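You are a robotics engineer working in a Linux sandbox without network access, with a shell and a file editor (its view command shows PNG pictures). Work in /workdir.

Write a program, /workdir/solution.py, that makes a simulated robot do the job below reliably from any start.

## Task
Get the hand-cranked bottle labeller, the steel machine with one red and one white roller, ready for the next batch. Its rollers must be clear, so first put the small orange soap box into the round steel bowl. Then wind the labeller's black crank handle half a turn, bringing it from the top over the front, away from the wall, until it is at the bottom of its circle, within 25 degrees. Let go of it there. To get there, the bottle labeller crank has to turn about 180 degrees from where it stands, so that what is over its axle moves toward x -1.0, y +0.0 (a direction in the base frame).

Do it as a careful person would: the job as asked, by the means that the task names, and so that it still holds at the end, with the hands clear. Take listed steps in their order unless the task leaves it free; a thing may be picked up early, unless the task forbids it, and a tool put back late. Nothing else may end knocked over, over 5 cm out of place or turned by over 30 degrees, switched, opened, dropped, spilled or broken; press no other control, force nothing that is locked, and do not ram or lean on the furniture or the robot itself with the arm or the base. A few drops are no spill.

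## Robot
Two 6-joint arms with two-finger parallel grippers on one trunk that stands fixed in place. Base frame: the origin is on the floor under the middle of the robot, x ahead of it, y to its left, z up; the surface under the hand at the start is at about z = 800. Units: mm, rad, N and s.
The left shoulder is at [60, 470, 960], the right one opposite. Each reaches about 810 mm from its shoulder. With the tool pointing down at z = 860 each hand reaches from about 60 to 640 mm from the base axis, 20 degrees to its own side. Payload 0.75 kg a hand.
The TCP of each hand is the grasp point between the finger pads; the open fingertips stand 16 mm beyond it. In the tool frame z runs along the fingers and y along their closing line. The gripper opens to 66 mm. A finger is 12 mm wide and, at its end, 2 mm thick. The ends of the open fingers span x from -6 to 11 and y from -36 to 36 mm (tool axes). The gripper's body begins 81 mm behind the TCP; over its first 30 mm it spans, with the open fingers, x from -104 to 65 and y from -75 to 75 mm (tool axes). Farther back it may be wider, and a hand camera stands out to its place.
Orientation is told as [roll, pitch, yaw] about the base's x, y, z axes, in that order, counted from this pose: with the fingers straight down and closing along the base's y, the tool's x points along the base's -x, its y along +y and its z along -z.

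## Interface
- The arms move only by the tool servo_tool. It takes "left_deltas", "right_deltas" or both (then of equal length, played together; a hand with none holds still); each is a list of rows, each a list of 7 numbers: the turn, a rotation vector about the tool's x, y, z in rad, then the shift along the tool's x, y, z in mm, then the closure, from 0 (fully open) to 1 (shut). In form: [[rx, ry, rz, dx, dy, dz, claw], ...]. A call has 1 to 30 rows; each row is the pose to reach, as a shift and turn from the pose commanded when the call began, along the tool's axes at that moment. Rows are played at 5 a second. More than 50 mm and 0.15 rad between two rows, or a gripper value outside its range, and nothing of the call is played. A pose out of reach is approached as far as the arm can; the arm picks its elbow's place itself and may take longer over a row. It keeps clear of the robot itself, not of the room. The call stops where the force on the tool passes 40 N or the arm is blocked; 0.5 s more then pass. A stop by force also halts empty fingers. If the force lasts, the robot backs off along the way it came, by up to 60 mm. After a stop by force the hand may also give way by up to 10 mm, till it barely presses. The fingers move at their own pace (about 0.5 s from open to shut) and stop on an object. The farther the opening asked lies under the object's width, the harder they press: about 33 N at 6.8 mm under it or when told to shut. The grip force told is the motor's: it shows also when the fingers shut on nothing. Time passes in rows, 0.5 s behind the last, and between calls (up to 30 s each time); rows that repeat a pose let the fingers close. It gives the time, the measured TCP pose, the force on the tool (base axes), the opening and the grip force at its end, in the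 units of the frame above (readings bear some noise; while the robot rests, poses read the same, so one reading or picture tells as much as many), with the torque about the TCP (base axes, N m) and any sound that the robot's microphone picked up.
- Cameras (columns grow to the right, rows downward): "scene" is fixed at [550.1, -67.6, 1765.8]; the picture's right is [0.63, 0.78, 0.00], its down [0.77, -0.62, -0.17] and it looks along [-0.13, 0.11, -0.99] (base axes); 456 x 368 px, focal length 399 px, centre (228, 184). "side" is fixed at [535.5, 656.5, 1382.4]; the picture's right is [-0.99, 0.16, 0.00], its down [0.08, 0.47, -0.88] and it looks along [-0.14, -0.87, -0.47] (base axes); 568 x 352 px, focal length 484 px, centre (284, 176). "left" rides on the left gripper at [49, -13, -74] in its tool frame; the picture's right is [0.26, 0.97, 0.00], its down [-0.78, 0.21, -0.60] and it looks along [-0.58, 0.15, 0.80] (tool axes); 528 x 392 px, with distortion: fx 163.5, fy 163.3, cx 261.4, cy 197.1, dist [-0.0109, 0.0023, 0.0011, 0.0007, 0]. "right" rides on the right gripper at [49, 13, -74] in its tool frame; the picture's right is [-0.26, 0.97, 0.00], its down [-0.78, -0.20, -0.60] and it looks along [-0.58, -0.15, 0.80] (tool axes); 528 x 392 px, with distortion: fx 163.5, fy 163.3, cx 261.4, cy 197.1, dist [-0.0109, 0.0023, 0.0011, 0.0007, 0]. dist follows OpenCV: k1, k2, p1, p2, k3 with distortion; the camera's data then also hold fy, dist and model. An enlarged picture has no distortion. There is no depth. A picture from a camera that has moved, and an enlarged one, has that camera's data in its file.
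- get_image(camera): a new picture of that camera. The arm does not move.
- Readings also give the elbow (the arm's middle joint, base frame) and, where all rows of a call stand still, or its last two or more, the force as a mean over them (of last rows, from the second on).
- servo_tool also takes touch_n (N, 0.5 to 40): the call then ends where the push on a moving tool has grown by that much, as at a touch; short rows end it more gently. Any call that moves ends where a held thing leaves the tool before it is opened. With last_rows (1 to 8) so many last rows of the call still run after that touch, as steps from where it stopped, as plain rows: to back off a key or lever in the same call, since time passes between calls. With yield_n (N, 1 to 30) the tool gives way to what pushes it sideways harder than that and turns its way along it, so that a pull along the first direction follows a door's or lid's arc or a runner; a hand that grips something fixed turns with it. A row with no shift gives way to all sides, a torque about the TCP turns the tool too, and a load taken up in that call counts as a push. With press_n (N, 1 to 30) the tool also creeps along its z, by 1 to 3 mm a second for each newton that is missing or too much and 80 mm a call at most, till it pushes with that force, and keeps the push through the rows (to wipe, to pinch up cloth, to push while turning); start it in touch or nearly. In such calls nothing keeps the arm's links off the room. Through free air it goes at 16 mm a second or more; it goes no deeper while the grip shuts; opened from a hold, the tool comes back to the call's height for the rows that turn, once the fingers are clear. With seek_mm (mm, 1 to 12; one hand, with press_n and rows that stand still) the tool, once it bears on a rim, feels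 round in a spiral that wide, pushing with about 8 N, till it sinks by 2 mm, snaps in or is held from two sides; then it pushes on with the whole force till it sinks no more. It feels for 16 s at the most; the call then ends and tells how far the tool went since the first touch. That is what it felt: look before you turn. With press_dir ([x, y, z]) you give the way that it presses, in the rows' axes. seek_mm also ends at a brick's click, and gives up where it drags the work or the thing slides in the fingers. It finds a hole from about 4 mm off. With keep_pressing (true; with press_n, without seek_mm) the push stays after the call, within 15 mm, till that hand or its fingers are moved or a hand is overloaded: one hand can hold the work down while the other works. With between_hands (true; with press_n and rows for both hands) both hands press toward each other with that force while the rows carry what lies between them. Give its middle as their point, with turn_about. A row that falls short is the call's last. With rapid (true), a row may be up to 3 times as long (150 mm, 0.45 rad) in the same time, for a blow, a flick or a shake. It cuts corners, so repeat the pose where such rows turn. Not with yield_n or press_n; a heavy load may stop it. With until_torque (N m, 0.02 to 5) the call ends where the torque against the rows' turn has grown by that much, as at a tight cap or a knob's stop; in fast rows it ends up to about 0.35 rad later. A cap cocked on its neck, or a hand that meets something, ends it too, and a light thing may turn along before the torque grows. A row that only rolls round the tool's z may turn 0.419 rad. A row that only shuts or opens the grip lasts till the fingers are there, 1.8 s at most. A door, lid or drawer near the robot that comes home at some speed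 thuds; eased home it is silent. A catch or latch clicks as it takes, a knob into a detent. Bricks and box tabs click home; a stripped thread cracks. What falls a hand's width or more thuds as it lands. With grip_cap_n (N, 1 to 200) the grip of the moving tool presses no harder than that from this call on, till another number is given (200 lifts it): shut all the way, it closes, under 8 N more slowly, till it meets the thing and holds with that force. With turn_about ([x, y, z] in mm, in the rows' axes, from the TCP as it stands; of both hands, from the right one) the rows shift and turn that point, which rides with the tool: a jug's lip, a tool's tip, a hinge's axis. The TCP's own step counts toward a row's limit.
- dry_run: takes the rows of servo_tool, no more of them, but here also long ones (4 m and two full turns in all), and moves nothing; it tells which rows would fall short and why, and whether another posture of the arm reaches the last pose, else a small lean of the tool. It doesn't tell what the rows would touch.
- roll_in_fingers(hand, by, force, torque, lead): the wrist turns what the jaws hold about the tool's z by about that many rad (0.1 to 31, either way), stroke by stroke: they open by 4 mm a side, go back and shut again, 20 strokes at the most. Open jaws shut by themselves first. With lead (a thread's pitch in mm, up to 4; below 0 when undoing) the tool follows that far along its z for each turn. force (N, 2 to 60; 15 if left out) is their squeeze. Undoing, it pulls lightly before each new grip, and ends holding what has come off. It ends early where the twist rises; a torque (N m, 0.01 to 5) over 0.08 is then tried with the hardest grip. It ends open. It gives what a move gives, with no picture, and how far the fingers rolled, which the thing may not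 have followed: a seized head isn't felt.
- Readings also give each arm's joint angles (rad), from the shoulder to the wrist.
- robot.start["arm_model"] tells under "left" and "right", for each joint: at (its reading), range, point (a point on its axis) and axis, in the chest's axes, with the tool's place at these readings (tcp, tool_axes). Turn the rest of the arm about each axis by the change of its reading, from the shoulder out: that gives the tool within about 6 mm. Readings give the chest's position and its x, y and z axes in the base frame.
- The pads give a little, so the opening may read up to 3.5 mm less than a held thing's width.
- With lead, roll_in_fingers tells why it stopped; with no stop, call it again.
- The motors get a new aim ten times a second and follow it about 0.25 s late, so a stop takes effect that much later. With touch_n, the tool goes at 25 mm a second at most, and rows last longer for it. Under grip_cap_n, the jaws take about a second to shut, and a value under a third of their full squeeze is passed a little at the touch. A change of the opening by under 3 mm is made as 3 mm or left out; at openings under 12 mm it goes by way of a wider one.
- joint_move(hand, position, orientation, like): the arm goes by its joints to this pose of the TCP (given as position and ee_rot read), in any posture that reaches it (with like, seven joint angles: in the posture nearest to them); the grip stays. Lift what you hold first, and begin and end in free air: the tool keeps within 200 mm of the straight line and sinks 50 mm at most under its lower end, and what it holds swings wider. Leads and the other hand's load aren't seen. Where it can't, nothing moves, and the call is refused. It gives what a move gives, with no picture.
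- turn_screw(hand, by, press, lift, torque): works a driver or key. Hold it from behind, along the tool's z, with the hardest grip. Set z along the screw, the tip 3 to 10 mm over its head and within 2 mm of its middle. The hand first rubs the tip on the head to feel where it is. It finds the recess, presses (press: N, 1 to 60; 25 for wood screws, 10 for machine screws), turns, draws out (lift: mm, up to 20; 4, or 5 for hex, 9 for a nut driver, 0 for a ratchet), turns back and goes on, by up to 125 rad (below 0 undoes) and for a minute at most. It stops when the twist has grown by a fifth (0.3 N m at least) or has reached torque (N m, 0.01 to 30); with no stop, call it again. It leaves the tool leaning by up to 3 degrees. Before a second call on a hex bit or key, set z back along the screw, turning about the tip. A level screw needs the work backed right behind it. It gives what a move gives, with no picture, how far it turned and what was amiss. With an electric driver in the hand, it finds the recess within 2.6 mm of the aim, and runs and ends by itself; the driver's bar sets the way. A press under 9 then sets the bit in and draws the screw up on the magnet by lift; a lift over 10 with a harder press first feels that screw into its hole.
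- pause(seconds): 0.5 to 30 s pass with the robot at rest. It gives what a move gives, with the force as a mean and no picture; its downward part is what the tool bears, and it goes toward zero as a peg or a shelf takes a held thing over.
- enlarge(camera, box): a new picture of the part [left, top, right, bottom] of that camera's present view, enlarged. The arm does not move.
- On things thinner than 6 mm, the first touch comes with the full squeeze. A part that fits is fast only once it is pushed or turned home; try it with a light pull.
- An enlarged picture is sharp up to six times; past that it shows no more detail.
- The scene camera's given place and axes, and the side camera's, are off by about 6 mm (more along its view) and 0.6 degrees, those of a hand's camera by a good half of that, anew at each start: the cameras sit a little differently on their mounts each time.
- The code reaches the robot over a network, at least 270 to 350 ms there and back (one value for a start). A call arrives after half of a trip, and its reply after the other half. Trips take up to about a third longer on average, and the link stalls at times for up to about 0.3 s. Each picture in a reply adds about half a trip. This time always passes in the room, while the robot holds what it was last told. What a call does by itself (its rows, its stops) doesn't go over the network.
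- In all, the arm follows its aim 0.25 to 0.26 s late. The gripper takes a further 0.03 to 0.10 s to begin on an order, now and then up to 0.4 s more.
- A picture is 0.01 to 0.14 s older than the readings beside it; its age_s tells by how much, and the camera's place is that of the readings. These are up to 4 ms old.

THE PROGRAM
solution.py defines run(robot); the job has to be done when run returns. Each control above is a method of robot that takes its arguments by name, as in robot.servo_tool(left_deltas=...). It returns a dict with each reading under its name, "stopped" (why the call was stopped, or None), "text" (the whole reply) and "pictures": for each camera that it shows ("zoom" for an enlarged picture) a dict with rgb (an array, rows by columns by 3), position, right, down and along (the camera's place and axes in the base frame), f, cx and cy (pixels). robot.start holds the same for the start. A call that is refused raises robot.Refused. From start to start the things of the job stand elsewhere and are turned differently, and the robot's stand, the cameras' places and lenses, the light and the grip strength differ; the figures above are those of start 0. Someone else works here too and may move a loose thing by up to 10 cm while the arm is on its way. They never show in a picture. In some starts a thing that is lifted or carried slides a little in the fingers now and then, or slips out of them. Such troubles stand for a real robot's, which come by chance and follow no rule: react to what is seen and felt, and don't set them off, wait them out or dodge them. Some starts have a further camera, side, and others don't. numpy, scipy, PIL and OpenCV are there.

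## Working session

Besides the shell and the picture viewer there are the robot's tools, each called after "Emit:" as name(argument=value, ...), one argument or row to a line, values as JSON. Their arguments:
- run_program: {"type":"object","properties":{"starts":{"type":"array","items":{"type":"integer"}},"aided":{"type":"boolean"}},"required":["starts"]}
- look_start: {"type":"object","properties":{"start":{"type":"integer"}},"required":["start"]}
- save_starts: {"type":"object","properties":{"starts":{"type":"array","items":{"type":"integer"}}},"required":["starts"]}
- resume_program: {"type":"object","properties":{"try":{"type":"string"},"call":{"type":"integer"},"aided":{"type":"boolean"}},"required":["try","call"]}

Start 0 reads:
t: 0.0
left_position: [274.3, 94.0, 1094.5]
left_ee_rot: [0.009, 0.007, -0.002]
left_force: [-0.4, 0.0, 0.3]
left_wrist_torque: [0.01, -0.01, 0.01]
left_width: 66.0
left_finger_force: 0.0
left_joint angles: [1.052, 0.286, 0.0, 1.072, 0.002, 1.796, 1.051]
left_elbow: [130.0, 346.9, 1231.1]
right_position: [267.4, -112.0, 1101.4]
right_ee_rot: [-0.007, 0.005, 0.0]
right_force: [-0.2, -0.1, -0.5]
right_wrist_torque: [-0.05, 0.03, -0.02]
right_width: 66.0
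right_finger_force: 0.1
right_joint angles: [1.045, 0.213, 0.0, 1.155, 0.002, 1.782, 1.044]
right_elbow: [121.0, -364.9, 1241.0]
chest position: [-0.2, 0.0, 960.0]
chest axes: [[1.0, 0.0, 0.0], [0.0, 1.0, 0.0], [0.0, 0.0, 1.0]]
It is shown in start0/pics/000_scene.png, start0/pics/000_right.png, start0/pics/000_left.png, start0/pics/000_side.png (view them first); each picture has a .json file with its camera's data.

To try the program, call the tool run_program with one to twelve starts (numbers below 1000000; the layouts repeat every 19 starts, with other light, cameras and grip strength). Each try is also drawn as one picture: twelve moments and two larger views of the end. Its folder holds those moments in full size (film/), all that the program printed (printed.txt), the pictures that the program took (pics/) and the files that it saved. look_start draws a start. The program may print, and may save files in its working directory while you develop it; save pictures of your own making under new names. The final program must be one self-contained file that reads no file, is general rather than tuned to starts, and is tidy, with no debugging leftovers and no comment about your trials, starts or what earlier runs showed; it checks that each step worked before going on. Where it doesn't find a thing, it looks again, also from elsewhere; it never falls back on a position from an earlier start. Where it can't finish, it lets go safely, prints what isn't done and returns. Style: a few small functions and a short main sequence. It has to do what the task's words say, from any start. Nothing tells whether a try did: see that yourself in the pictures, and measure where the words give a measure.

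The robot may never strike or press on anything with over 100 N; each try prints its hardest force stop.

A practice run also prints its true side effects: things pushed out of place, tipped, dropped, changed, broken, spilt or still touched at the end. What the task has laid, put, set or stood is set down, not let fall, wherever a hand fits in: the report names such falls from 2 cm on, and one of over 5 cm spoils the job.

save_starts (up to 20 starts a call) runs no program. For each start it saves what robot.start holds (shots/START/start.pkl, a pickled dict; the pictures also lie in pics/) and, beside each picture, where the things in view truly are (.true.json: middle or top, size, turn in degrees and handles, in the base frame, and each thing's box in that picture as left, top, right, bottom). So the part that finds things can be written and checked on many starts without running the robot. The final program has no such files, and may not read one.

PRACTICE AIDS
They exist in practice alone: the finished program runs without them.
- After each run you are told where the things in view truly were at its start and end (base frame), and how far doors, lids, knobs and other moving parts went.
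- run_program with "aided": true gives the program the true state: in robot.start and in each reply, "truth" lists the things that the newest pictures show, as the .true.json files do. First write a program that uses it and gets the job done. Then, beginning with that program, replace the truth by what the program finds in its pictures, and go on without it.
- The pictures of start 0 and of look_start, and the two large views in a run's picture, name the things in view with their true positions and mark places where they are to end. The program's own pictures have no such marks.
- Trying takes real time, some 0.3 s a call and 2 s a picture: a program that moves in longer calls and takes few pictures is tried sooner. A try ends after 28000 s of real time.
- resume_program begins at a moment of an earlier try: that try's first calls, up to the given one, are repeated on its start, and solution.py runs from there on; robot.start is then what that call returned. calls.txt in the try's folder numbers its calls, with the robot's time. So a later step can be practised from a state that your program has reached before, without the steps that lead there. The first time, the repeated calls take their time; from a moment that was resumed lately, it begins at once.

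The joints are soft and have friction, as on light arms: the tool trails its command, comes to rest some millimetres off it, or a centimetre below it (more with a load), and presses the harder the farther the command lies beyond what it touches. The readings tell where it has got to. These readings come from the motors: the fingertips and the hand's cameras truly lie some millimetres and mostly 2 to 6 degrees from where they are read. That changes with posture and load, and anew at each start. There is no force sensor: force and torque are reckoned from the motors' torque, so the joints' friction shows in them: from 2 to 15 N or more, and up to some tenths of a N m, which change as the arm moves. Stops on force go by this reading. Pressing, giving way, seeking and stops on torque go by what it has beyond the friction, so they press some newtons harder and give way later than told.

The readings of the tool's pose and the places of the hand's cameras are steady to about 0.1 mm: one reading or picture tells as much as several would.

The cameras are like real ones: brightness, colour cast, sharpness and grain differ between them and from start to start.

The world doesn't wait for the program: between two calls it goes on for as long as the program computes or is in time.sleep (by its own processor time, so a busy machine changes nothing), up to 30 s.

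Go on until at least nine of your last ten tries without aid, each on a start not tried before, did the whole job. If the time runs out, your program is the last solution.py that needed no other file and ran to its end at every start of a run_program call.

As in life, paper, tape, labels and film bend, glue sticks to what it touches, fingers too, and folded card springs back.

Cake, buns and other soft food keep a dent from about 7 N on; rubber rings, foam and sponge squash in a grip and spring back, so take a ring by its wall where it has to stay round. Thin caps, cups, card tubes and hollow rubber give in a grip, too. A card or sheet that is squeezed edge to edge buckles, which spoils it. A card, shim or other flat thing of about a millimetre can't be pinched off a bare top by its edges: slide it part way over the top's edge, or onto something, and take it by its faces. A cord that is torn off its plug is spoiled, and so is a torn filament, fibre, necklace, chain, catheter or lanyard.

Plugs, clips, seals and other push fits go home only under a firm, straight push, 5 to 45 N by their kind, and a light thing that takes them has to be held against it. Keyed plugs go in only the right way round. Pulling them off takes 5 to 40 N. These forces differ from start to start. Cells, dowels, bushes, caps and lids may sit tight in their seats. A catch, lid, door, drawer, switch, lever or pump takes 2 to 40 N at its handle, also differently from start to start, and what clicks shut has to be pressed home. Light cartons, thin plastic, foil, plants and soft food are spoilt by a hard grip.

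```bash
cd /workdir; ls -laR . | head -50; for f in start0/pics/*.json; do echo $f; cat $f; echo; done; nproc; free -g; python3 -V
```

```text
.:
total 16
drwxr-xr-x  4 agent agent 4096 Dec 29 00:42 .
drwxr-xr-x 22 root  root  4096 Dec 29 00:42 ..
drwxr-xr-x  2 agent agent 4096 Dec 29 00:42 pics
drwxr-xr-x  3 agent agent 4096 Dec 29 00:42 start0

./pics:
total 8
drwxr-xr-x 2 agent agent 4096 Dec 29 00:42 .
drwxr-xr-x 4 agent agent 4096 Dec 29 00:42 ..

./start0:
total 12
drwxr-xr-x 3 agent agent 4096 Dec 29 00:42 .
drwxr-xr-x 4 agent agent 4096 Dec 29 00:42 ..
drwxr-xr-x 2 agent agent 4096 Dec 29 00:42 pics

./start0/pics:
total 1304
drwxr-xr-x 2 agent agent   4096 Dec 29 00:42 .
drwxr-xr-x 3 agent agent   4096 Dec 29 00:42 ..
-rw-r--r-- 1 agent agent    272 Jan  1  1970 000_left.json
-rw-r--r-- 1 agent agent 319247 Jan  1  1970 000_left.png
-rw-r--r-- 1 agent agent    276 Jan  1  1970 000_right.json
-rw-r--r-- 1 agent agent 323855 Jan  1  1970 000_right.png
-rw-r--r-- 1 agent agent    195 Jan  1  1970 000_scene.json
-rw-r--r-- 1 agent agent 324981 Jan  1  1970 000_scene.png
-rw-r--r-- 1 agent agent    193 Jan  1  1970 000_side.json
-rw-r--r-- 1 agent agent 335053 Jan  1  1970 000_side.png
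start0/pics/000_left.json
{"position": [227.1, 80.4, 1168.3], "right": [-0.2547, 0.967, 0.0106], "down": [0.7792, 0.1987, 0.5944], "along": [0.5727, 0.1597, -0.8041], "f": 163.5, "cx": 261.4, "cy": 197.1, "fy": 163.3, "dist": [-0.0109, 0.0023, 0.0011, 0.0007, 0], "model": "radial", "age_s": 0.022}
start0/pics/000_right.json
{"position": [219.8, -97.2, 1176.4], "right": [0.2553, 0.9668, -0.0084], "down": [0.7781, -0.2003, 0.5953], "along": [0.5739, -0.1586, -0.8035], "f": 163.5, "cx": 261.4, "cy": 197.1, "fy": 163.3, "dist": [-0.0109, 0.0023, 0.0011, 0.0007, 0], "model": "radial", "age_s": 0.034}
start0/pics/000_scene.json
{"position": [550.1, -67.6, 1765.8], "right": [0.6296, 0.7769, 0.0], "down": [0.7653, -0.6202, -0.1721], "along": [-0.1337, 0.1083, -0.9851], "f": 399.3, "cx": 228.0, "cy": 184.0, "age_s": 0.103}
start0/pics/000_side.json
{"position": [535.5, 656.5, 1382.4], "right": [-0.987, 0.1606, 0.0], "down": [0.0761, 0.468, -0.8804], "along": [-0.1414, -0.869, -0.4742], "f": 483.6, "cx": 284.0, "cy": 176.0, "age_s": 0.086}
2
               total        used        free      shared  buff/cache   available
Mem:               3           0           3           0           0           3
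Swap:              0           0           0
Python 3.13.15
```

View /workdir/start0/pics/000_scene.png

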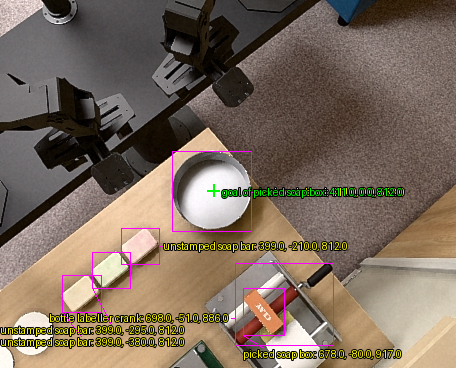

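View /workdir/start0/pics/000_side.png

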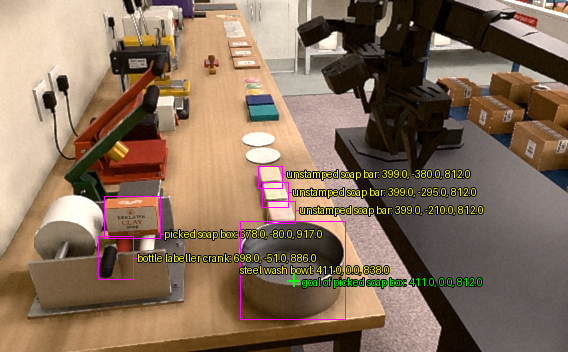

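View /workdir/start0/pics/000_left.png

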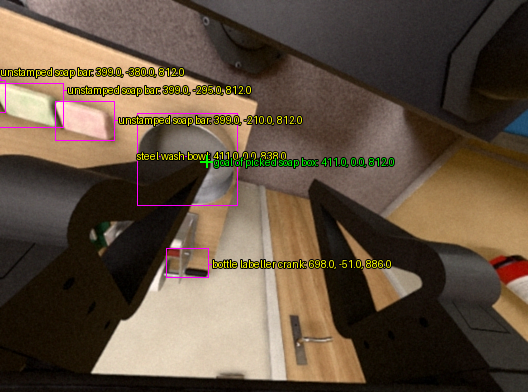

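View /workdir/start0/pics/000_right.png

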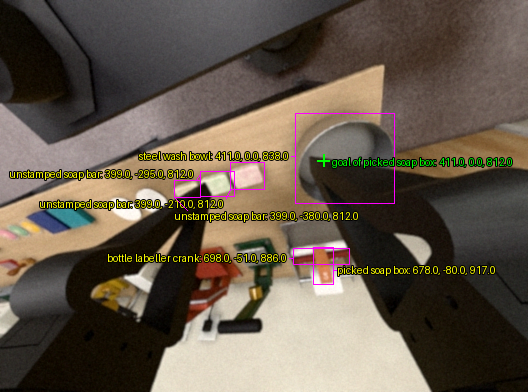

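Emit:
save_starts(
  starts=[0,1,2,3,4,5,6,7,8,9,10,11,12,13,14,15,16,17,18],
)

```text
shots/0: start.pkl, pics/000_scene.true.json, pics/000_right.true.json, pics/000_left.true.json, pics/000_side.true.json
shots/1: start.pkl, pics/000_scene.true.json, pics/000_right.true.json, pics/000_left.true.json, pics/000_side.true.json
shots/2: start.pkl, pics/000_scene.true.json, pics/000_right.true.json, pics/000_left.true.json, pics/000_side.true.json
shots/3: start.pkl, pics/000_scene.true.json, pics/000_right.true.json, pics/000_left.true.json, pics/000_side.true.json
shots/4: start.pkl, pics/000_scene.true.json, pics/000_right.true.json, pics/000_left.true.json, pics/000_side.true.json
shots/5: start.pkl, pics/000_scene.true.json, pics/000_right.true.json, pics/000_left.true.json, pics/000_side.true.json
shots/6: start.pkl, pics/000_scene.true.json, pics/000_right.true.json, pics/000_left.true.json, pics/000_side.true.json
shots/7: start.pkl, pics/000_scene.true.json, pics/000_right.true.json, pics/000_left.true.json, pics/000_side.true.json
shots/8: start.pkl, pics/000_scene.true.json, pics/000_right.true.json, pics/000_left.true.json, pics/000_side.true.json
shots/9: start.pkl, pics/000_scene.true.json, pics/000_right.true.json, pics/000_left.true.json, pics/000_side.true.json
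shots/10: start.pkl, pics/000_scene.true.json, pics/000_right.true.json, pics/000_left.true.json, pics/000_side.true.json
shots/11: start.pkl, pics/000_scene.true.json, pics/000_right.true.json, pics/000_left.true.json, pics/000_side.true.json
shots/12: start.pkl, pics/000_scene.true.json, pics/000_right.true.json, pics/000_left.true.json, pics/000_side.true.json
shots/13: start.pkl, pics/000_scene.true.json, pics/000_right.true.json, pics/000_left.true.json, pics/000_side.true.json
shots/14: start.pkl, pics/000_scene.true.json, pics/000_right.true.json, pics/000_left.true.json, pics/000_side.true.json
shots/15: start.pkl, pics/000_scene.true.json, pics/000_right.true.json, pics/000_left.true.json, pics/000_side.true.json
shots/16: start.pkl, pics/000_scene.true.json, pics/000_right.true.json, pics/000_left.true.json, pics/000_side.true.json
shots/17: start.pkl, pics/000_scene.true.json, pics/000_right.true.json, pics/000_left.true.json, pics/000_side.true.json
shots/18: start.pkl, pics/000_scene.true.json, pics/000_right.true.json, pics/000_left.true.json, pics/000_side.true.json
```

```bash
cd /workdir; ls shots/0 shots/0/pics; cat shots/0/pics/000_scene.true.json; echo; cat shots/0/pics/000_side.true.json; python3 -c "
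import pickle
s=pickle.load(open('shots/0/start.pkl','rb'))
for k,v in s.items():
    if k=='pictures':
        for c,p in v.items(): print(c,{a:(b if a!='rgb' else b.shape) for a,b in p.items()})
    else: print(k,repr(v))
"; pip list 2>/dev/null
```

```text
shots/0:
pics
start.pkl

shots/0/pics:
000_left.json
000_left.png
000_left.true.json
000_right.json
000_right.png
000_right.true.json
000_scene.json
000_scene.png
000_scene.true.json
000_side.json
000_side.png
000_side.true.json
{"time_s": 0.0, "things": [{"name": "picked soap box", "centre": [678.0, -80.0, 917.0], "size": [85.0, 32.0, 60.0], "yaw": 180.0, "tilt": 2, "foot_top_z": [886.0, 949.0], "box": [243, 288, 284, 335]}, {"name": "steel wash bowl", "centre": [411.0, 0.0, 838.0], "size": [180.0, 176.0, 75.0], "yaw": 119.0, "tilt": 0, "foot_top_z": [800.0, 875.0], "box": [172, 151, 251, 231]}, {"name": "bottle labeller crank", "centre": [698.0, -51.0, 886.0], "handles": [[698.0, 57.0, 928.0]], "moves": "turns", "axis": [0.0, -1.0, 0.0], "pivot": [698.0, -80.0, 875.0], "now": 0.0, "shut_open": [0.0, 360.0], "box": [235, 263, 333, 345]}, {"name": "unstamped soap bar", "centre": [399.0, -210.0, 812.0], "size": [76.0, 52.0, 24.0], "yaw": -90.0, "tilt": 0, "foot_top_z": [800.0, 824.0], "box": [121, 228, 159, 264]}, {"name": "unstamped soap bar", "centre": [399.0, -295.0, 812.0], "size": [76.0, 52.0, 24.0], "yaw": -90.0, "tilt": 0, "foot_top_z": [800.0, 824.0], "box": [92, 252, 130, 288]}, {"name": "unstamped soap bar", "centre": [399.0, -380.0, 812.0], "size": [76.0, 52.0, 24.0], "yaw": -90.0, "tilt": 0, "foot_top_z": [800.0, 824.0], "box": [62, 275, 101, 312]}]}
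{"time_s": 0.0, "things": [{"name": "picked soap box", "centre": [678.0, -80.0, 917.0], "size": [85.0, 32.0, 60.0], "yaw": 180.0, "tilt": 2, "foot_top_z": [886.0, 949.0], "box": [104, 196, 160, 238]}, {"name": "steel wash bowl", "centre": [411.0, 0.0, 838.0], "size": [180.0, 176.0, 75.0], "yaw": 119.0, "tilt": 0, "foot_top_z": [800.0, 875.0], "box": [240, 221, 345, 319]}, {"name": "bottle labeller crank", "centre": [698.0, -51.0, 886.0], "handles": [[698.0, 57.0, 928.0]], "moves": "turns", "axis": [0.0, -1.0, 0.0], "pivot": [698.0, -80.0, 875.0], "now": 0.0, "shut_open": [0.0, 360.0], "box": [98, 236, 133, 279]}, {"name": "unstamped soap bar", "centre": [399.0, -210.0, 812.0], "size": [76.0, 52.0, 24.0], "yaw": -90.0, "tilt": 0, "foot_top_z": [800.0, 824.0], "box": [267, 201, 295, 223]}, {"name": "unstamped soap bar", "centre": [399.0, -295.0, 812.0], "size": [76.0, 52.0, 24.0], "yaw": -90.0, "tilt": 0, "foot_top_z": [800.0, 824.0], "box": [262, 182, 288, 207]}, {"name": "unstamped soap bar", "centre": [399.0, -380.0, 812.0], "size": [76.0, 52.0, 24.0], "yaw": -90.0, "tilt": 0, "foot_top_z": [800.0, 824.0], "box": [258, 166, 282, 188]}]}stopped None
text 't: 0.0\nleft_position: [274.3, 94.0, 1094.5]\nleft_ee_rot: [0.009, 0.007, -0.002]\nleft_force: [-0.4, 0.0, 0.3]\nleft_wrist_torque: [0.01, -0.01, 0.01]\nleft_width: 66.0\nleft_finger_force: 0.0\nleft_joint angles: [1.052, 0.286, 0.0, 1.072, 0.002, 1.796, 1.051]\nleft_elbow: [130.0, 346.9, 1231.1]\nright_position: [267.4, -112.0, 1101.4]\nright_ee_rot: [-0.007, 0.005, 0.0]\nright_force: [-0.2, -0.1, -0.5]\nright_wrist_torque: [-0.05, 0.03, -0.02]\nright_width: 66.0\nright_finger_force: 0.1\nright_joint angles: [1.045, 0.213, 0.0, 1.155, 0.002, 1.782, 1.044]\nright_elbow: [121.0, -364.9, 1241.0]\nchest position: [-0.2, 0.0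, 960.0]\nchest axes: [[1.0, 0.0, 0.0], [0.0, 1.0, 0.0], [0.0, 0.0, 1.0]]'
t 0.0
left_position [274.3, 94.0, 1094.5]
left_ee_rot [0.009, 0.007, -0.002]
left_force [-0.4, 0.0, 0.3]
left_wrist_torque [0.01, -0.01, 0.01]
left_width 66.0
left_finger_force 0.0
left_joint angles [1.052, 0.286, 0.0, 1.072, 0.002, 1.796, 1.051]
left_elbow [130.0, 346.9, 1231.1]
right_position [267.4, -112.0, 1101.4]
right_ee_rot [-0.007, 0.005, 0.0]
right_force [-0.2, -0.1, -0.5]
right_wrist_torque [-0.05, 0.03, -0.02]
right_width 66.0
right_finger_force 0.1
right_joint angles [1.045, 0.213, 0.0, 1.155, 0.002, 1.782, 1.044]
right_elbow [121.0, -364.9, 1241.0]
chest position [-0.2, 0.0, 960.0]
chest axes [[1.0, 0.0, 0.0], [0.0, 1.0, 0.0], [0.0, 0.0, 1.0]]
scene {'position': array([ 550.1,  -67.6, 1765.8]), 'right': array([0.6296, 0.7769, 0.    ]), 'down': array([ 0.7653, -0.6202, -0.1721]), 'along': array([-0.1337,  0.1083, -0.9851]), 'f': 399.3, 'cx': 228.0, 'cy': 184.0, 'age_s': 0.103, 'rgb': (368, 456, 3)}
right {'position': array([ 219.8,  -97.2, 1176.4]), 'right': array([ 0.2553,  0.9668, -0.0084]), 'down': array([ 0.7781, -0.2003,  0.5953]), 'along': array([ 0.5739, -0.1586, -0.8035]), 'f': 163.5, 'cx': 261.4, 'cy': 197.1, 'fy': 163.3, 'dist': array([-0.0109,  0.0023,  0.0011,  0.0007,  0.    ]), 'model': 'radial', 'age_s': 0.034, 'rgb': (392, 528, 3)}
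left {'position': array([ 227.1,   80.4, 1168.3]), 'right': array([-0.2547,  0.967 ,  0.0106]), 'down': array([0.7792, 0.1987, 0.5944]), 'along': array([ 0.5727,  0.1597, -0.8041]), 'f': 163.5, 'cx': 261.4, 'cy': 197.1, 'fy': 163.3, 'dist': array([-0.0109,  0.0023,  0.0011,  0.0007,  0.    ]), 'model': 'radial', 'age_s': 0.022, 'rgb': (392, 528, 3)}
side {'position': array([ 535.5,  656.5, 1382.4]), 'right': array([-0.987 ,  0.1606,  0.    ]), 'down': array([ 0.0761,  0.468 , -0.8804]), 'along': array([-0.1414, -0.869 , -0.4742]), 'f': 483.6, 'cx': 284.0, 'cy': 176.0, 'age_s': 0.086, 'rgb': (352, 568, 3)}
arm_model {'left': {'at': [1.05226, 0.28676, 0.0, 1.07146, 0.00157, 1.79525, 1.05016], 'range': [[-3.05433, 3.05433], [-1.81514, 1.22173], [0.0, 0.0], [0.03491, 3.10669], [-3.05433, 3.05433], [-1.8326, 2.19911], [-3.05433, 3.05433]], 'point': [[60.0, 470.0, -48.1], [60.0, 470.0, 0.0], [60.0, 470.0, 0.0], [130.4, 346.7, 270.9], [227.3, 176.9, 313.1], [275.7, 92.0, 334.2], [274.9, 93.0, 229.5]], 'axis': [[0.0, 0.0, -1.0], [0.8685, 0.4956, 0.0], [0.0, 0.0, 0.0], [0.8685, 0.4956, 0.0], [-0.4845, 0.849, -0.2111], [0.8687, 0.4953, -0.0016], [0.0072, -0.0095, 0.9999]], 'slides': [False, False, False, False, False, False, False], 'tcp': [274.3, 93.9, 134.5], 'tool_axes': [[-1.0, 0.0016, 0.0065], [0.0017, 1.0, 0.0095], [-0.0065, 0.0095, -0.9999]]}, 'right': {'at': [1.04563, 0.21276, 0.0, 1.15523, 0.00122, 1.78285, 1.04423], 'range': [[-3.05433, 3.05433], [-1.81514, 1.22173], [0.0, 0.0], [0.03491, 3.10669], [-3.05433, 3.05433], [-1.8326, 2.19911], [-3.05433, 3.05433]], 'point': [[60.0, -470.0, -48.0], [60.0, -470.0, 0.0], [60.0, -470.0, 0.0], [120.9, -364.8, 280.7], [219.2, -195.3, 321.0], [268.3, -110.6, 341.1], [267.7, -111.4, 236.4]], 'axis': [[0.0, 0.0, 1.0], [-0.8652, 0.5014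, 0.0], [0.0, 0.0, 0.0], [-0.8652, 0.5014, 0.0], [0.4911, 0.8475, 0.2015], [-0.8653, 0.5012, 0.0011], [-0.0055, -0.0073, -1.0]], 'slides': [False, False, False, False, False, False, False], 'tcp': [267.3, -112.1, 141.4], 'tool_axes': [[-1.0, -0.0007, 0.0048], [-0.0007, 1.0, -0.0073], [-0.0048, -0.0073, -1.0]]}}
```

```bash
cd /workdir; cat > summ.py <<'E'
import pickle,json,glob,sys
import numpy as np
for i in sorted(int(d.split('/')[1]) for d in glob.glob('shots/*')):
    s=pickle.load(open(f'shots/{i}/start.pkl','rb'))
    T={}
    for c in s['pictures']:
        for t in json.load(open(f'shots/{i}/pics/000_{c}.true.json'))['things']:
            T.setdefault(t['name'],t)
    b=T.get('picked soap box');w=T.get('steel wash bowl');c=T.get('bottle labeller crank')
    print(i,list(s['pictures']),'L',s['left_position'],'R',s['right_position'],s['chest position'])
    print('   box',b['centre'],b['size'],b['yaw'],b['tilt'],b['foot_top_z'],'| bowl',w['centre'],w['size'],w['foot_top_z'])
    print('   crank',c['centre'],c['handles'],c['axis'],c['pivot'],c['now'], set(T)-{'picked soap box','steel wash bowl','bottle labeller crank'})
    for cam in ('scene','side'):
        if cam in s['pictures']:
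            p=s['pictures'][cam];print('   ',cam,p['position'],p['along'],p['f'],p['rgb'].shape)
E
python3 summ.py; python3 -c "import cv2,scipy,numpy;print(cv2.__version__,scipy.__version__,numpy.__version__)"; python3 -c "import torch" ; python3 -c "import matplotlib"; python3 -c "import sklearn"
```

```text
0 ['scene', 'right', 'left', 'side'] L [274.3, 94.0, 1094.5] R [267.4, -112.0, 1101.4] [-0.2, 0.0, 960.0]
   box [678.0, -80.0, 917.0] [85.0, 32.0, 60.0] 180.0 2 [886.0, 949.0] | bowl [411.0, 0.0, 838.0] [180.0, 176.0, 75.0] [800.0, 875.0]
   crank [698.0, -51.0, 886.0] [[698.0, 57.0, 928.0]] [0.0, -1.0, 0.0] [698.0, -80.0, 875.0] 0.0 {'unstamped soap bar'}
    scene [ 550.1  -67.6 1765.8] [-0.1337  0.1083 -0.9851] 399.3 (368, 456, 3)
    side [ 535.5  656.5 1382.4] [-0.1414 -0.869  -0.4742] 483.6 (352, 568, 3)
1 ['scene', 'right', 'left', 'side'] L [317.8, 156.7, 1060.8] R [317.8, -155.9, 1061.3] [0.1, 0.1, 959.8]
   box [678.0, -80.0, 917.0] [85.0, 32.0, 60.0] 180.0 2 [886.0, 949.0] | bowl [503.0, 7.0, 838.0] [180.0, 176.0, 75.0] [800.0, 875.0]
   crank [698.0, -51.0, 886.0] [[698.0, 57.0, 928.0]] [0.0, -1.0, 0.0] [698.0, -80.0, 875.0] 0.0 {'soap stamping press handle', 'unstamped soap bar', 'bottle labeller idle roller'}
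    scene [ 612.3   87.6 1719.5] [-0.2107 -0.1469 -0.9665] 505.5 (368, 456, 3)
    side [ 251.   518.2 1450.5] [ 0.383  -0.6899 -0.6144] 458.2 (352, 568, 3)
2 ['scene', 'right', 'left', 'side'] L [268.8, 110.5, 1091.2] R [273.1, -97.1, 1061.3] [-0.0, -0.0, 959.8]
   box [678.0, -80.0, 917.0] [85.0, 32.0, 60.0] 180.0 2 [886.0, 949.0] | bowl [498.0, -24.0, 838.0] [180.0, 176.0, 75.0] [800.0, 875.0]
   crank [698.0, -51.0, 886.0] [[698.0, 57.0, 928.0]] [0.0, -1.0, 0.0] [698.0, -80.0, 875.0] 0.0 {'unstamped soap bar', 'bottle labeller idle roller'}
    scene [ 705.9  142.  1687.8] [-0.3102 -0.2615 -0.914 ] 504.1 (368, 456, 3)
    side [ 325.   591.8 1388.5] [ 0.2427 -0.8292 -0.5035] 483.6 (352, 568, 3)
3 ['scene', 'right', 'left', 'side'] L [275.1, 92.4, 1060.9] R [274.2, -94.7, 1061.2] [-0.0, -0.0, 959.9]
   box [678.0, -80.0, 917.0] [85.0, 32.0, 60.0] -180.0 2 [886.0, 949.0] | bowl [510.0, 10.0, 838.0] [180.0, 176.0, 75.0] [800.0, 875.0]
   crank [698.0, -51.0, 886.0] [[698.0, 57.0, 928.0]] [0.0, -1.0, 0.0] [698.0, -80.0, 875.0] 0.0 {'unstamped soap bar', 'bottle labeller idle roller'}
    scene [ 730.   154.3 1675.7] [-0.3329 -0.2696 -0.9036] 505.5 (368, 456, 3)
    side [ 502.   636.3 1358.6] [-0.0477 -0.8761 -0.4797] 483.6 (352, 568, 3)
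4 ['scene', 'right', 'left', 'side'] L [314.2, 163.3, 1061.7] R [321.0, -149.7, 1061.4] [0.1, -0.1, 959.9]
   box [678.0, -80.0, 917.0] [85.0, 32.0, 60.0] 180.0 2 [886.0, 949.0] | bowl [426.0, -50.0, 838.0] [180.0, 176.0, 75.0] [800.0, 875.0]
   crank [698.0, -51.0, 886.0] [[698.0, 57.0, 928.0]] [0.0, -1.0, 0.0] [698.0, -80.0, 875.0] 0.0 {'soap stamping press handle', 'unstamped soap bar', 'bottle labeller idle roller'}
    scene [ 589.7  -88.1 1753.6] [-0.1754  0.1105 -0.9783] 402.6 (368, 456, 3)
    side [ 773.6  443.1 1540.9] [-0.4044 -0.6181 -0.6741] 483.6 (352, 568, 3)
5 ['scene', 'right', 'left', 'side'] L [320.4, 151.1, 1061.6] R [280.9, -69.3, 1060.3] [0.1, 0.1, 959.8]
   box [628.0, -30.0, 917.0] [85.0, 32.0, 60.0] -180.0 2 [886.0, 949.0] | bowl [419.0, 26.0, 838.0] [180.0, 176.0, 75.0] [800.0, 875.0]
   crank [648.0, -1.0, 886.0] [[648.0, 107.0, 928.0]] [0.0, -1.0, 0.0] [648.0, -30.0, 875.0] 0.0 {'soap stamping press handle', 'unstamped soap bar', 'bottle labeller idle roller'}
    scene [ 501.   125.4 1743. ] [-0.1022 -0.159  -0.982 ] 505.5 (368, 456, 3)
    side [ 634.3  890.7 2216.2] [-0.1437 -0.5795 -0.8022] 483.6 (352, 568, 3)
6 ['scene', 'right', 'left', 'side'] L [274.7, 93.5, 1060.4] R [312.9, -167.2, 1061.2] [0.2, 0.0, 960.0]
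   box [678.0, -80.0, 917.0] [85.0, 32.0, 60.0] 180.0 2 [886.0, 949.0] | bowl [466.0, -44.0, 838.0] [180.0, 176.0, 75.0] [800.0, 875.0]
   crank [698.0, -51.0, 886.0] [[698.0, 57.0, 928.0]] [0.0, -1.0, 0.0] [698.0, -80.0, 875.0] 0.0 {'unstamped soap bar', 'bottle labeller idle roller'}
    scene [ 612.4  -70.7 1736.9] [-0.2153  0.0614 -0.9746] 386.3 (368, 456, 3)
    side [ 814.4  704.7 1728.1] [-0.3154 -0.6852 -0.6565] 483.6 (352, 568, 3)
7 ['scene', 'right', 'left', 'side'] L [274.8, 91.0, 1060.5] R [269.9, -106.4, 1061.0] [0.0, 0.2, 960.1]
   box [678.0, -80.0, 917.0] [85.0, 32.0, 60.0] -180.0 2 [886.0, 949.0] | bowl [406.0, -26.0, 838.0] [180.0, 176.0, 75.0] [800.0, 875.0]
   crank [698.0, -51.0, 886.0] [[698.0, 57.0, 928.0]] [0.0, -1.0, 0.0] [698.0, -80.0, 875.0] 0.0 {'unstamped soap bar', 'bottle labeller idle roller'}
    scene [ 620.2  232.9 1714.1] [-0.2219 -0.3531 -0.9089] 494.1 (368, 456, 3)
    side [ 423.2  890.  2227.6] [-0.0027 -0.5999 -0.8001] 483.6 (352, 568, 3)
8 ['scene', 'right', 'left', 'side'] L [323.5, 144.1, 1061.0] R [266.4, -115.6, 1099.5] [-0.2, 0.2, 960.1]
   box [678.0, -80.0, 917.0] [85.0, 32.0, 60.0] 180.0 2 [886.0, 949.0] | bowl [405.0, 17.0, 838.0] [180.0, 176.0, 75.0] [800.0, 875.0]
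   crank [698.0, -51.0, 886.0] [[698.0, 57.0, 928.0]] [0.0, -1.0, 0.0] [698.0, -80.0, 875.0] 0.0 {'unstamped soap bar', 'bottle labeller idle roller'}
    scene [ 499.1   79.7 1773.9] [-0.0693 -0.1174 -0.9907] 444.1 (368, 456, 3)
    side [ 635.7  648.9 1377.9] [-0.257  -0.8536 -0.4532] 483.6 (352, 568, 3)
9 ['scene', 'right', 'left', 'side'] L [268.9, 109.4, 1098.2] R [272.9, -96.0, 1060.8] [0.1, -0.2, 959.9]
   box [678.0, -80.0, 917.0] [85.0, 32.0, 60.0] 180.0 2 [886.0, 949.0] | bowl [464.0, 19.0, 838.0] [180.0, 176.0, 75.0] [800.0, 875.0]
   crank [698.0, -51.0, 886.0] [[698.0, 57.0, 928.0]] [0.0, -1.0, 0.0] [698.0, -80.0, 875.0] 0.0 {'unstamped soap bar', 'bottle labeller idle roller'}
    scene [ 677.8 -196.3 1690.4] [-0.2744  0.269  -0.9232] 417.1 (368, 456, 3)
    side [ 481.9  507.8 1560. ] [ 0.0621 -0.6781 -0.7324] 483.6 (352, 568, 3)
10 ['scene', 'right', 'left', 'side'] L [320.0, 152.1, 1061.3] R [314.3, -163.4, 1061.4] [-0.1, -0.2, 960.1]
   box [678.0, -80.0, 917.0] [85.0, 32.0, 60.0] 180.0 2 [886.0, 949.0] | bowl [458.0, -51.0, 838.0] [180.0, 176.0, 75.0] [800.0, 875.0]
   crank [698.0, -51.0, 886.0] [[698.0, 57.0, 928.0]] [0.0, -1.0, 0.0] [698.0, -80.0, 875.0] 0.0 {'soap stamping press handle', 'unstamped soap bar', 'bottle labeller idle roller'}
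    scene [ 581.   -34.5 1747.7] [-0.1838  0.0086 -0.9829] 375.8 (368, 456, 3)
    side [ 784.8  555.2 1376.2] [-0.4154 -0.7844 -0.4607] 483.6 (352, 568, 3)
11 ['scene', 'right', 'left', 'side'] L [306.9, 177.6, 1061.9] R [285.6, -50.9, 1060.2] [0.0, 0.0, 960.2]
   box [628.0, 70.0, 917.0] [85.0, 32.0, 60.0] 180.0 2 [886.0, 949.0] | bowl [460.0, -43.0, 838.0] [180.0, 176.0, 75.0] [800.0, 875.0]
   crank [648.0, 99.0, 886.0] [[648.0, 207.0, 928.0]] [0.0, -1.0, 0.0] [648.0, 70.0, 875.0] 0.0 {'soap stamping press handle', 'unstamped soap bar', 'bottle labeller idle roller'}
    scene [ 331.6  373.9 2043.1] [ 0.0853 -0.3174 -0.9445] 505.5 (368, 456, 3)
    side [ 760.9  793.5 1722.6] [-0.2853 -0.7015 -0.6531] 483.6 (352, 568, 3)
12 ['scene', 'right', 'left', 'side'] L [312.5, 167.2, 1060.8] R [268.8, -108.2, 1061.0] [-0.0, -0.1, 960.0]
   box [628.0, -30.0, 917.0] [85.0, 32.0, 60.0] 180.0 2 [886.0, 949.0] | bowl [414.0, -34.0, 838.0] [180.0, 176.0, 75.0] [800.0, 875.0]
   crank [648.0, -1.0, 886.0] [[648.0, 107.0, 928.0]] [0.0, -1.0, 0.0] [648.0, -30.0, 875.0] 0.0 {'soap stamping press handle', 'unstamped soap bar', 'bottle labeller idle roller'}
    scene [ 235.8    5.5 1733.2] [ 0.2437 -0.0036 -0.9699] 384.8 (368, 456, 3)
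    side [ 771.7  583.5 1866.6] [-0.3107 -0.5484 -0.7764] 483.6 (352, 568, 3)
13 ['scene', 'right', 'left', 'side'] L [274.7, 93.3, 1060.9] R [314.6, -163.3, 1061.9] [-0.0, 0.1, 960.0]
   box [678.0, -80.0, 917.0] [85.0, 32.0, 60.0] 180.0 2 [886.0, 949.0] | bowl [483.0, -35.0, 838.0] [180.0, 176.0, 75.0] [800.0, 875.0]
   crank [698.0, -51.0, 886.0] [[698.0, 57.0, 928.0]] [0.0, -1.0, 0.0] [698.0, -80.0, 875.0] 0.0 {'soap stamping press handle', 'unstamped soap bar', 'coaster blank', 'bottle labeller idle roller'}
    scene [ 706.  -113.9 1703.8] [-0.3167  0.1772 -0.9318] 439.8 (368, 456, 3)
    side [ 707.9  535.2 1394.4] [-0.3254 -0.7953 -0.5114] 483.6 (352, 568, 3)
14 ['scene', 'right', 'left', 'side'] L [272.9, 99.3, 1090.7] R [276.2, -88.4, 1060.9] [-0.1, -0.1, 959.9]
   box [678.0, -80.0, 917.0] [85.0, 32.0, 60.0] 180.0 2 [886.0, 949.0] | bowl [385.0, -24.0, 838.0] [180.0, 176.0, 75.0] [800.0, 875.0]
   crank [698.0, -51.0, 886.0] [[698.0, 57.0, 928.0]] [0.0, -1.0, 0.0] [698.0, -80.0, 875.0] 0.0 {'unstamped soap bar', 'bottle labeller idle roller'}
    scene [ 691.6 -144.5 1727.2] [-0.312   0.2012 -0.9285] 374.1 (368, 456, 3)
    side [ 607.3  562.6 1494.6] [-0.2284 -0.7629 -0.6048] 483.6 (352, 568, 3)
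15 ['scene', 'right', 'left', 'side'] L [327.0, 137.4, 1060.9] R [325.3, -140.2, 1060.6] [0.0, 0.1, 960.0]
   box [678.0, -80.0, 917.0] [85.0, 32.0, 60.0] 180.0 2 [886.0, 949.0] | bowl [487.0, 20.0, 838.0] [180.0, 176.0, 75.0] [800.0, 875.0]
   crank [698.0, -51.0, 886.0] [[698.0, 57.0, 928.0]] [0.0, -1.0, 0.0] [698.0, -80.0, 875.0] 0.0 {'soap stamping press handle', 'unstamped soap bar', 'bottle labeller idle roller'}
    scene [ 561.5 -177.6 1718.3] [-0.1195  0.2381 -0.9639] 505.5 (368, 456, 3)
    side [ 592.1  611.5 1382.3] [-0.1749 -0.848  -0.5003] 483.6 (352, 568, 3)
16 ['scene', 'right', 'left', 'side'] L [272.4, 100.6, 1061.1] R [277.5, -84.7, 1060.6] [-0.0, -0.0, 960.0]
   box [678.0, -80.0, 917.0] [85.0, 32.0, 60.0] -180.0 2 [886.0, 949.0] | bowl [410.0, -3.0, 838.0] [180.0, 176.0, 75.0] [800.0, 875.0]
   crank [698.0, -51.0, 886.0] [[698.0, 57.0, 928.0]] [0.0, -1.0, 0.0] [698.0, -80.0, 875.0] 0.0 {'unstamped soap bar', 'bottle labeller idle roller'}
    scene [ 409.7  -87.6 1771. ] [ 0.0418  0.1633 -0.9857] 425.2 (368, 456, 3)
    side [ 584.8  459.9 1605.6] [-0.1411 -0.6295 -0.764 ] 483.6 (352, 568, 3)
17 ['scene', 'right', 'left', 'side'] L [327.1, 137.5, 1061.5] R [276.8, -87.2, 1060.7] [0.0, -0.1, 960.1]
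   box [678.0, -80.0, 917.0] [85.0, 32.0, 60.0] -180.0 2 [886.0, 949.0] | bowl [389.0, 7.0, 838.0] [180.0, 176.0, 75.0] [800.0, 875.0]
   crank [698.0, -51.0, 886.0] [[698.0, 57.0, 928.0]] [0.0, -1.0, 0.0] [698.0, -80.0, 875.0] 0.0 {'unstamped soap bar', 'bottle labeller idle roller'}
    scene [ 149.7  -27.8 1732.9] [ 0.3562  0.0578 -0.9326] 376.4 (368, 456, 3)
    side [ 820.7  255.2 1637.1] [-0.4728 -0.386  -0.7921] 456.1 (352, 568, 3)
18 ['scene', 'right', 'left', 'side'] L [317.1, 157.9, 1061.5] R [325.3, -140.6, 1061.4] [0.1, 0.0, 959.9]
   box [678.0, -80.0, 917.0] [85.0, 32.0, 60.0] 180.0 2 [886.0, 949.0] | bowl [482.0, -72.0, 838.0] [180.0, 176.0, 75.0] [800.0, 875.0]
   crank [698.0, -51.0, 886.0] [[698.0, 57.0, 928.0]] [0.0, -1.0, 0.0] [698.0, -80.0, 875.0] 0.0 {'unstamped soap bar', 'bottle labeller idle roller'}
    scene [ 638.   -36.5 1729.4] [-0.242   0.0376 -0.9695] 389.3 (368, 456, 3)
    side [ 748.8  587.1 1868.7] [-0.2533 -0.574  -0.7787] 483.6 (352, 568, 3)
4.12.0 1.16.1 2.3.5Traceback (most recent call last):
  File "<string>", line 1, in <module>
    import torch
ModuleNotFoundError: No module named 'torch'
Traceback (most recent call last):
  File "<string>", line 1, in <module>
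    import matplotlib
ModuleNotFoundError: No module named 'matplotlib'
Traceback (most recent call last):
  File "<string>", line 1, in <module>
    import sklearn
ModuleNotFoundError: No module named 'sklearn'
```

```bash
cd /workdir; mkdir -p v; cat > mont.py <<'E'
import pickle,cv2,numpy as np
for cam,sz in (('scene',(456,368)),('side',(568,352))):
    ims=[]
    for i in range(19):
        s=pickle.load(open(f'shots/{i}/start.pkl','rb'))
        im=s['pictures'][cam]['rgb'][:,:,::-1].copy()
        cv2.putText(im,str(i),(5,25),0,0.9,(0,255,0),2)
        ims.append(im)
    ims.append(ims[0]*0)
    n=4 if cam=='scene' else 3
    while len(ims)%n: ims.append(ims[0]*0)
    rows=[np.hstack(ims[r:r+n]) for r in range(0,len(ims),n)]
    cv2.imwrite(f'v/{cam}_a.png',np.vstack(rows[:3]))
    cv2.imwrite(f'v/{cam}_b.png',np.vstack(rows[3:]))
E
python3 mont.py
```

```text
(no output)
```

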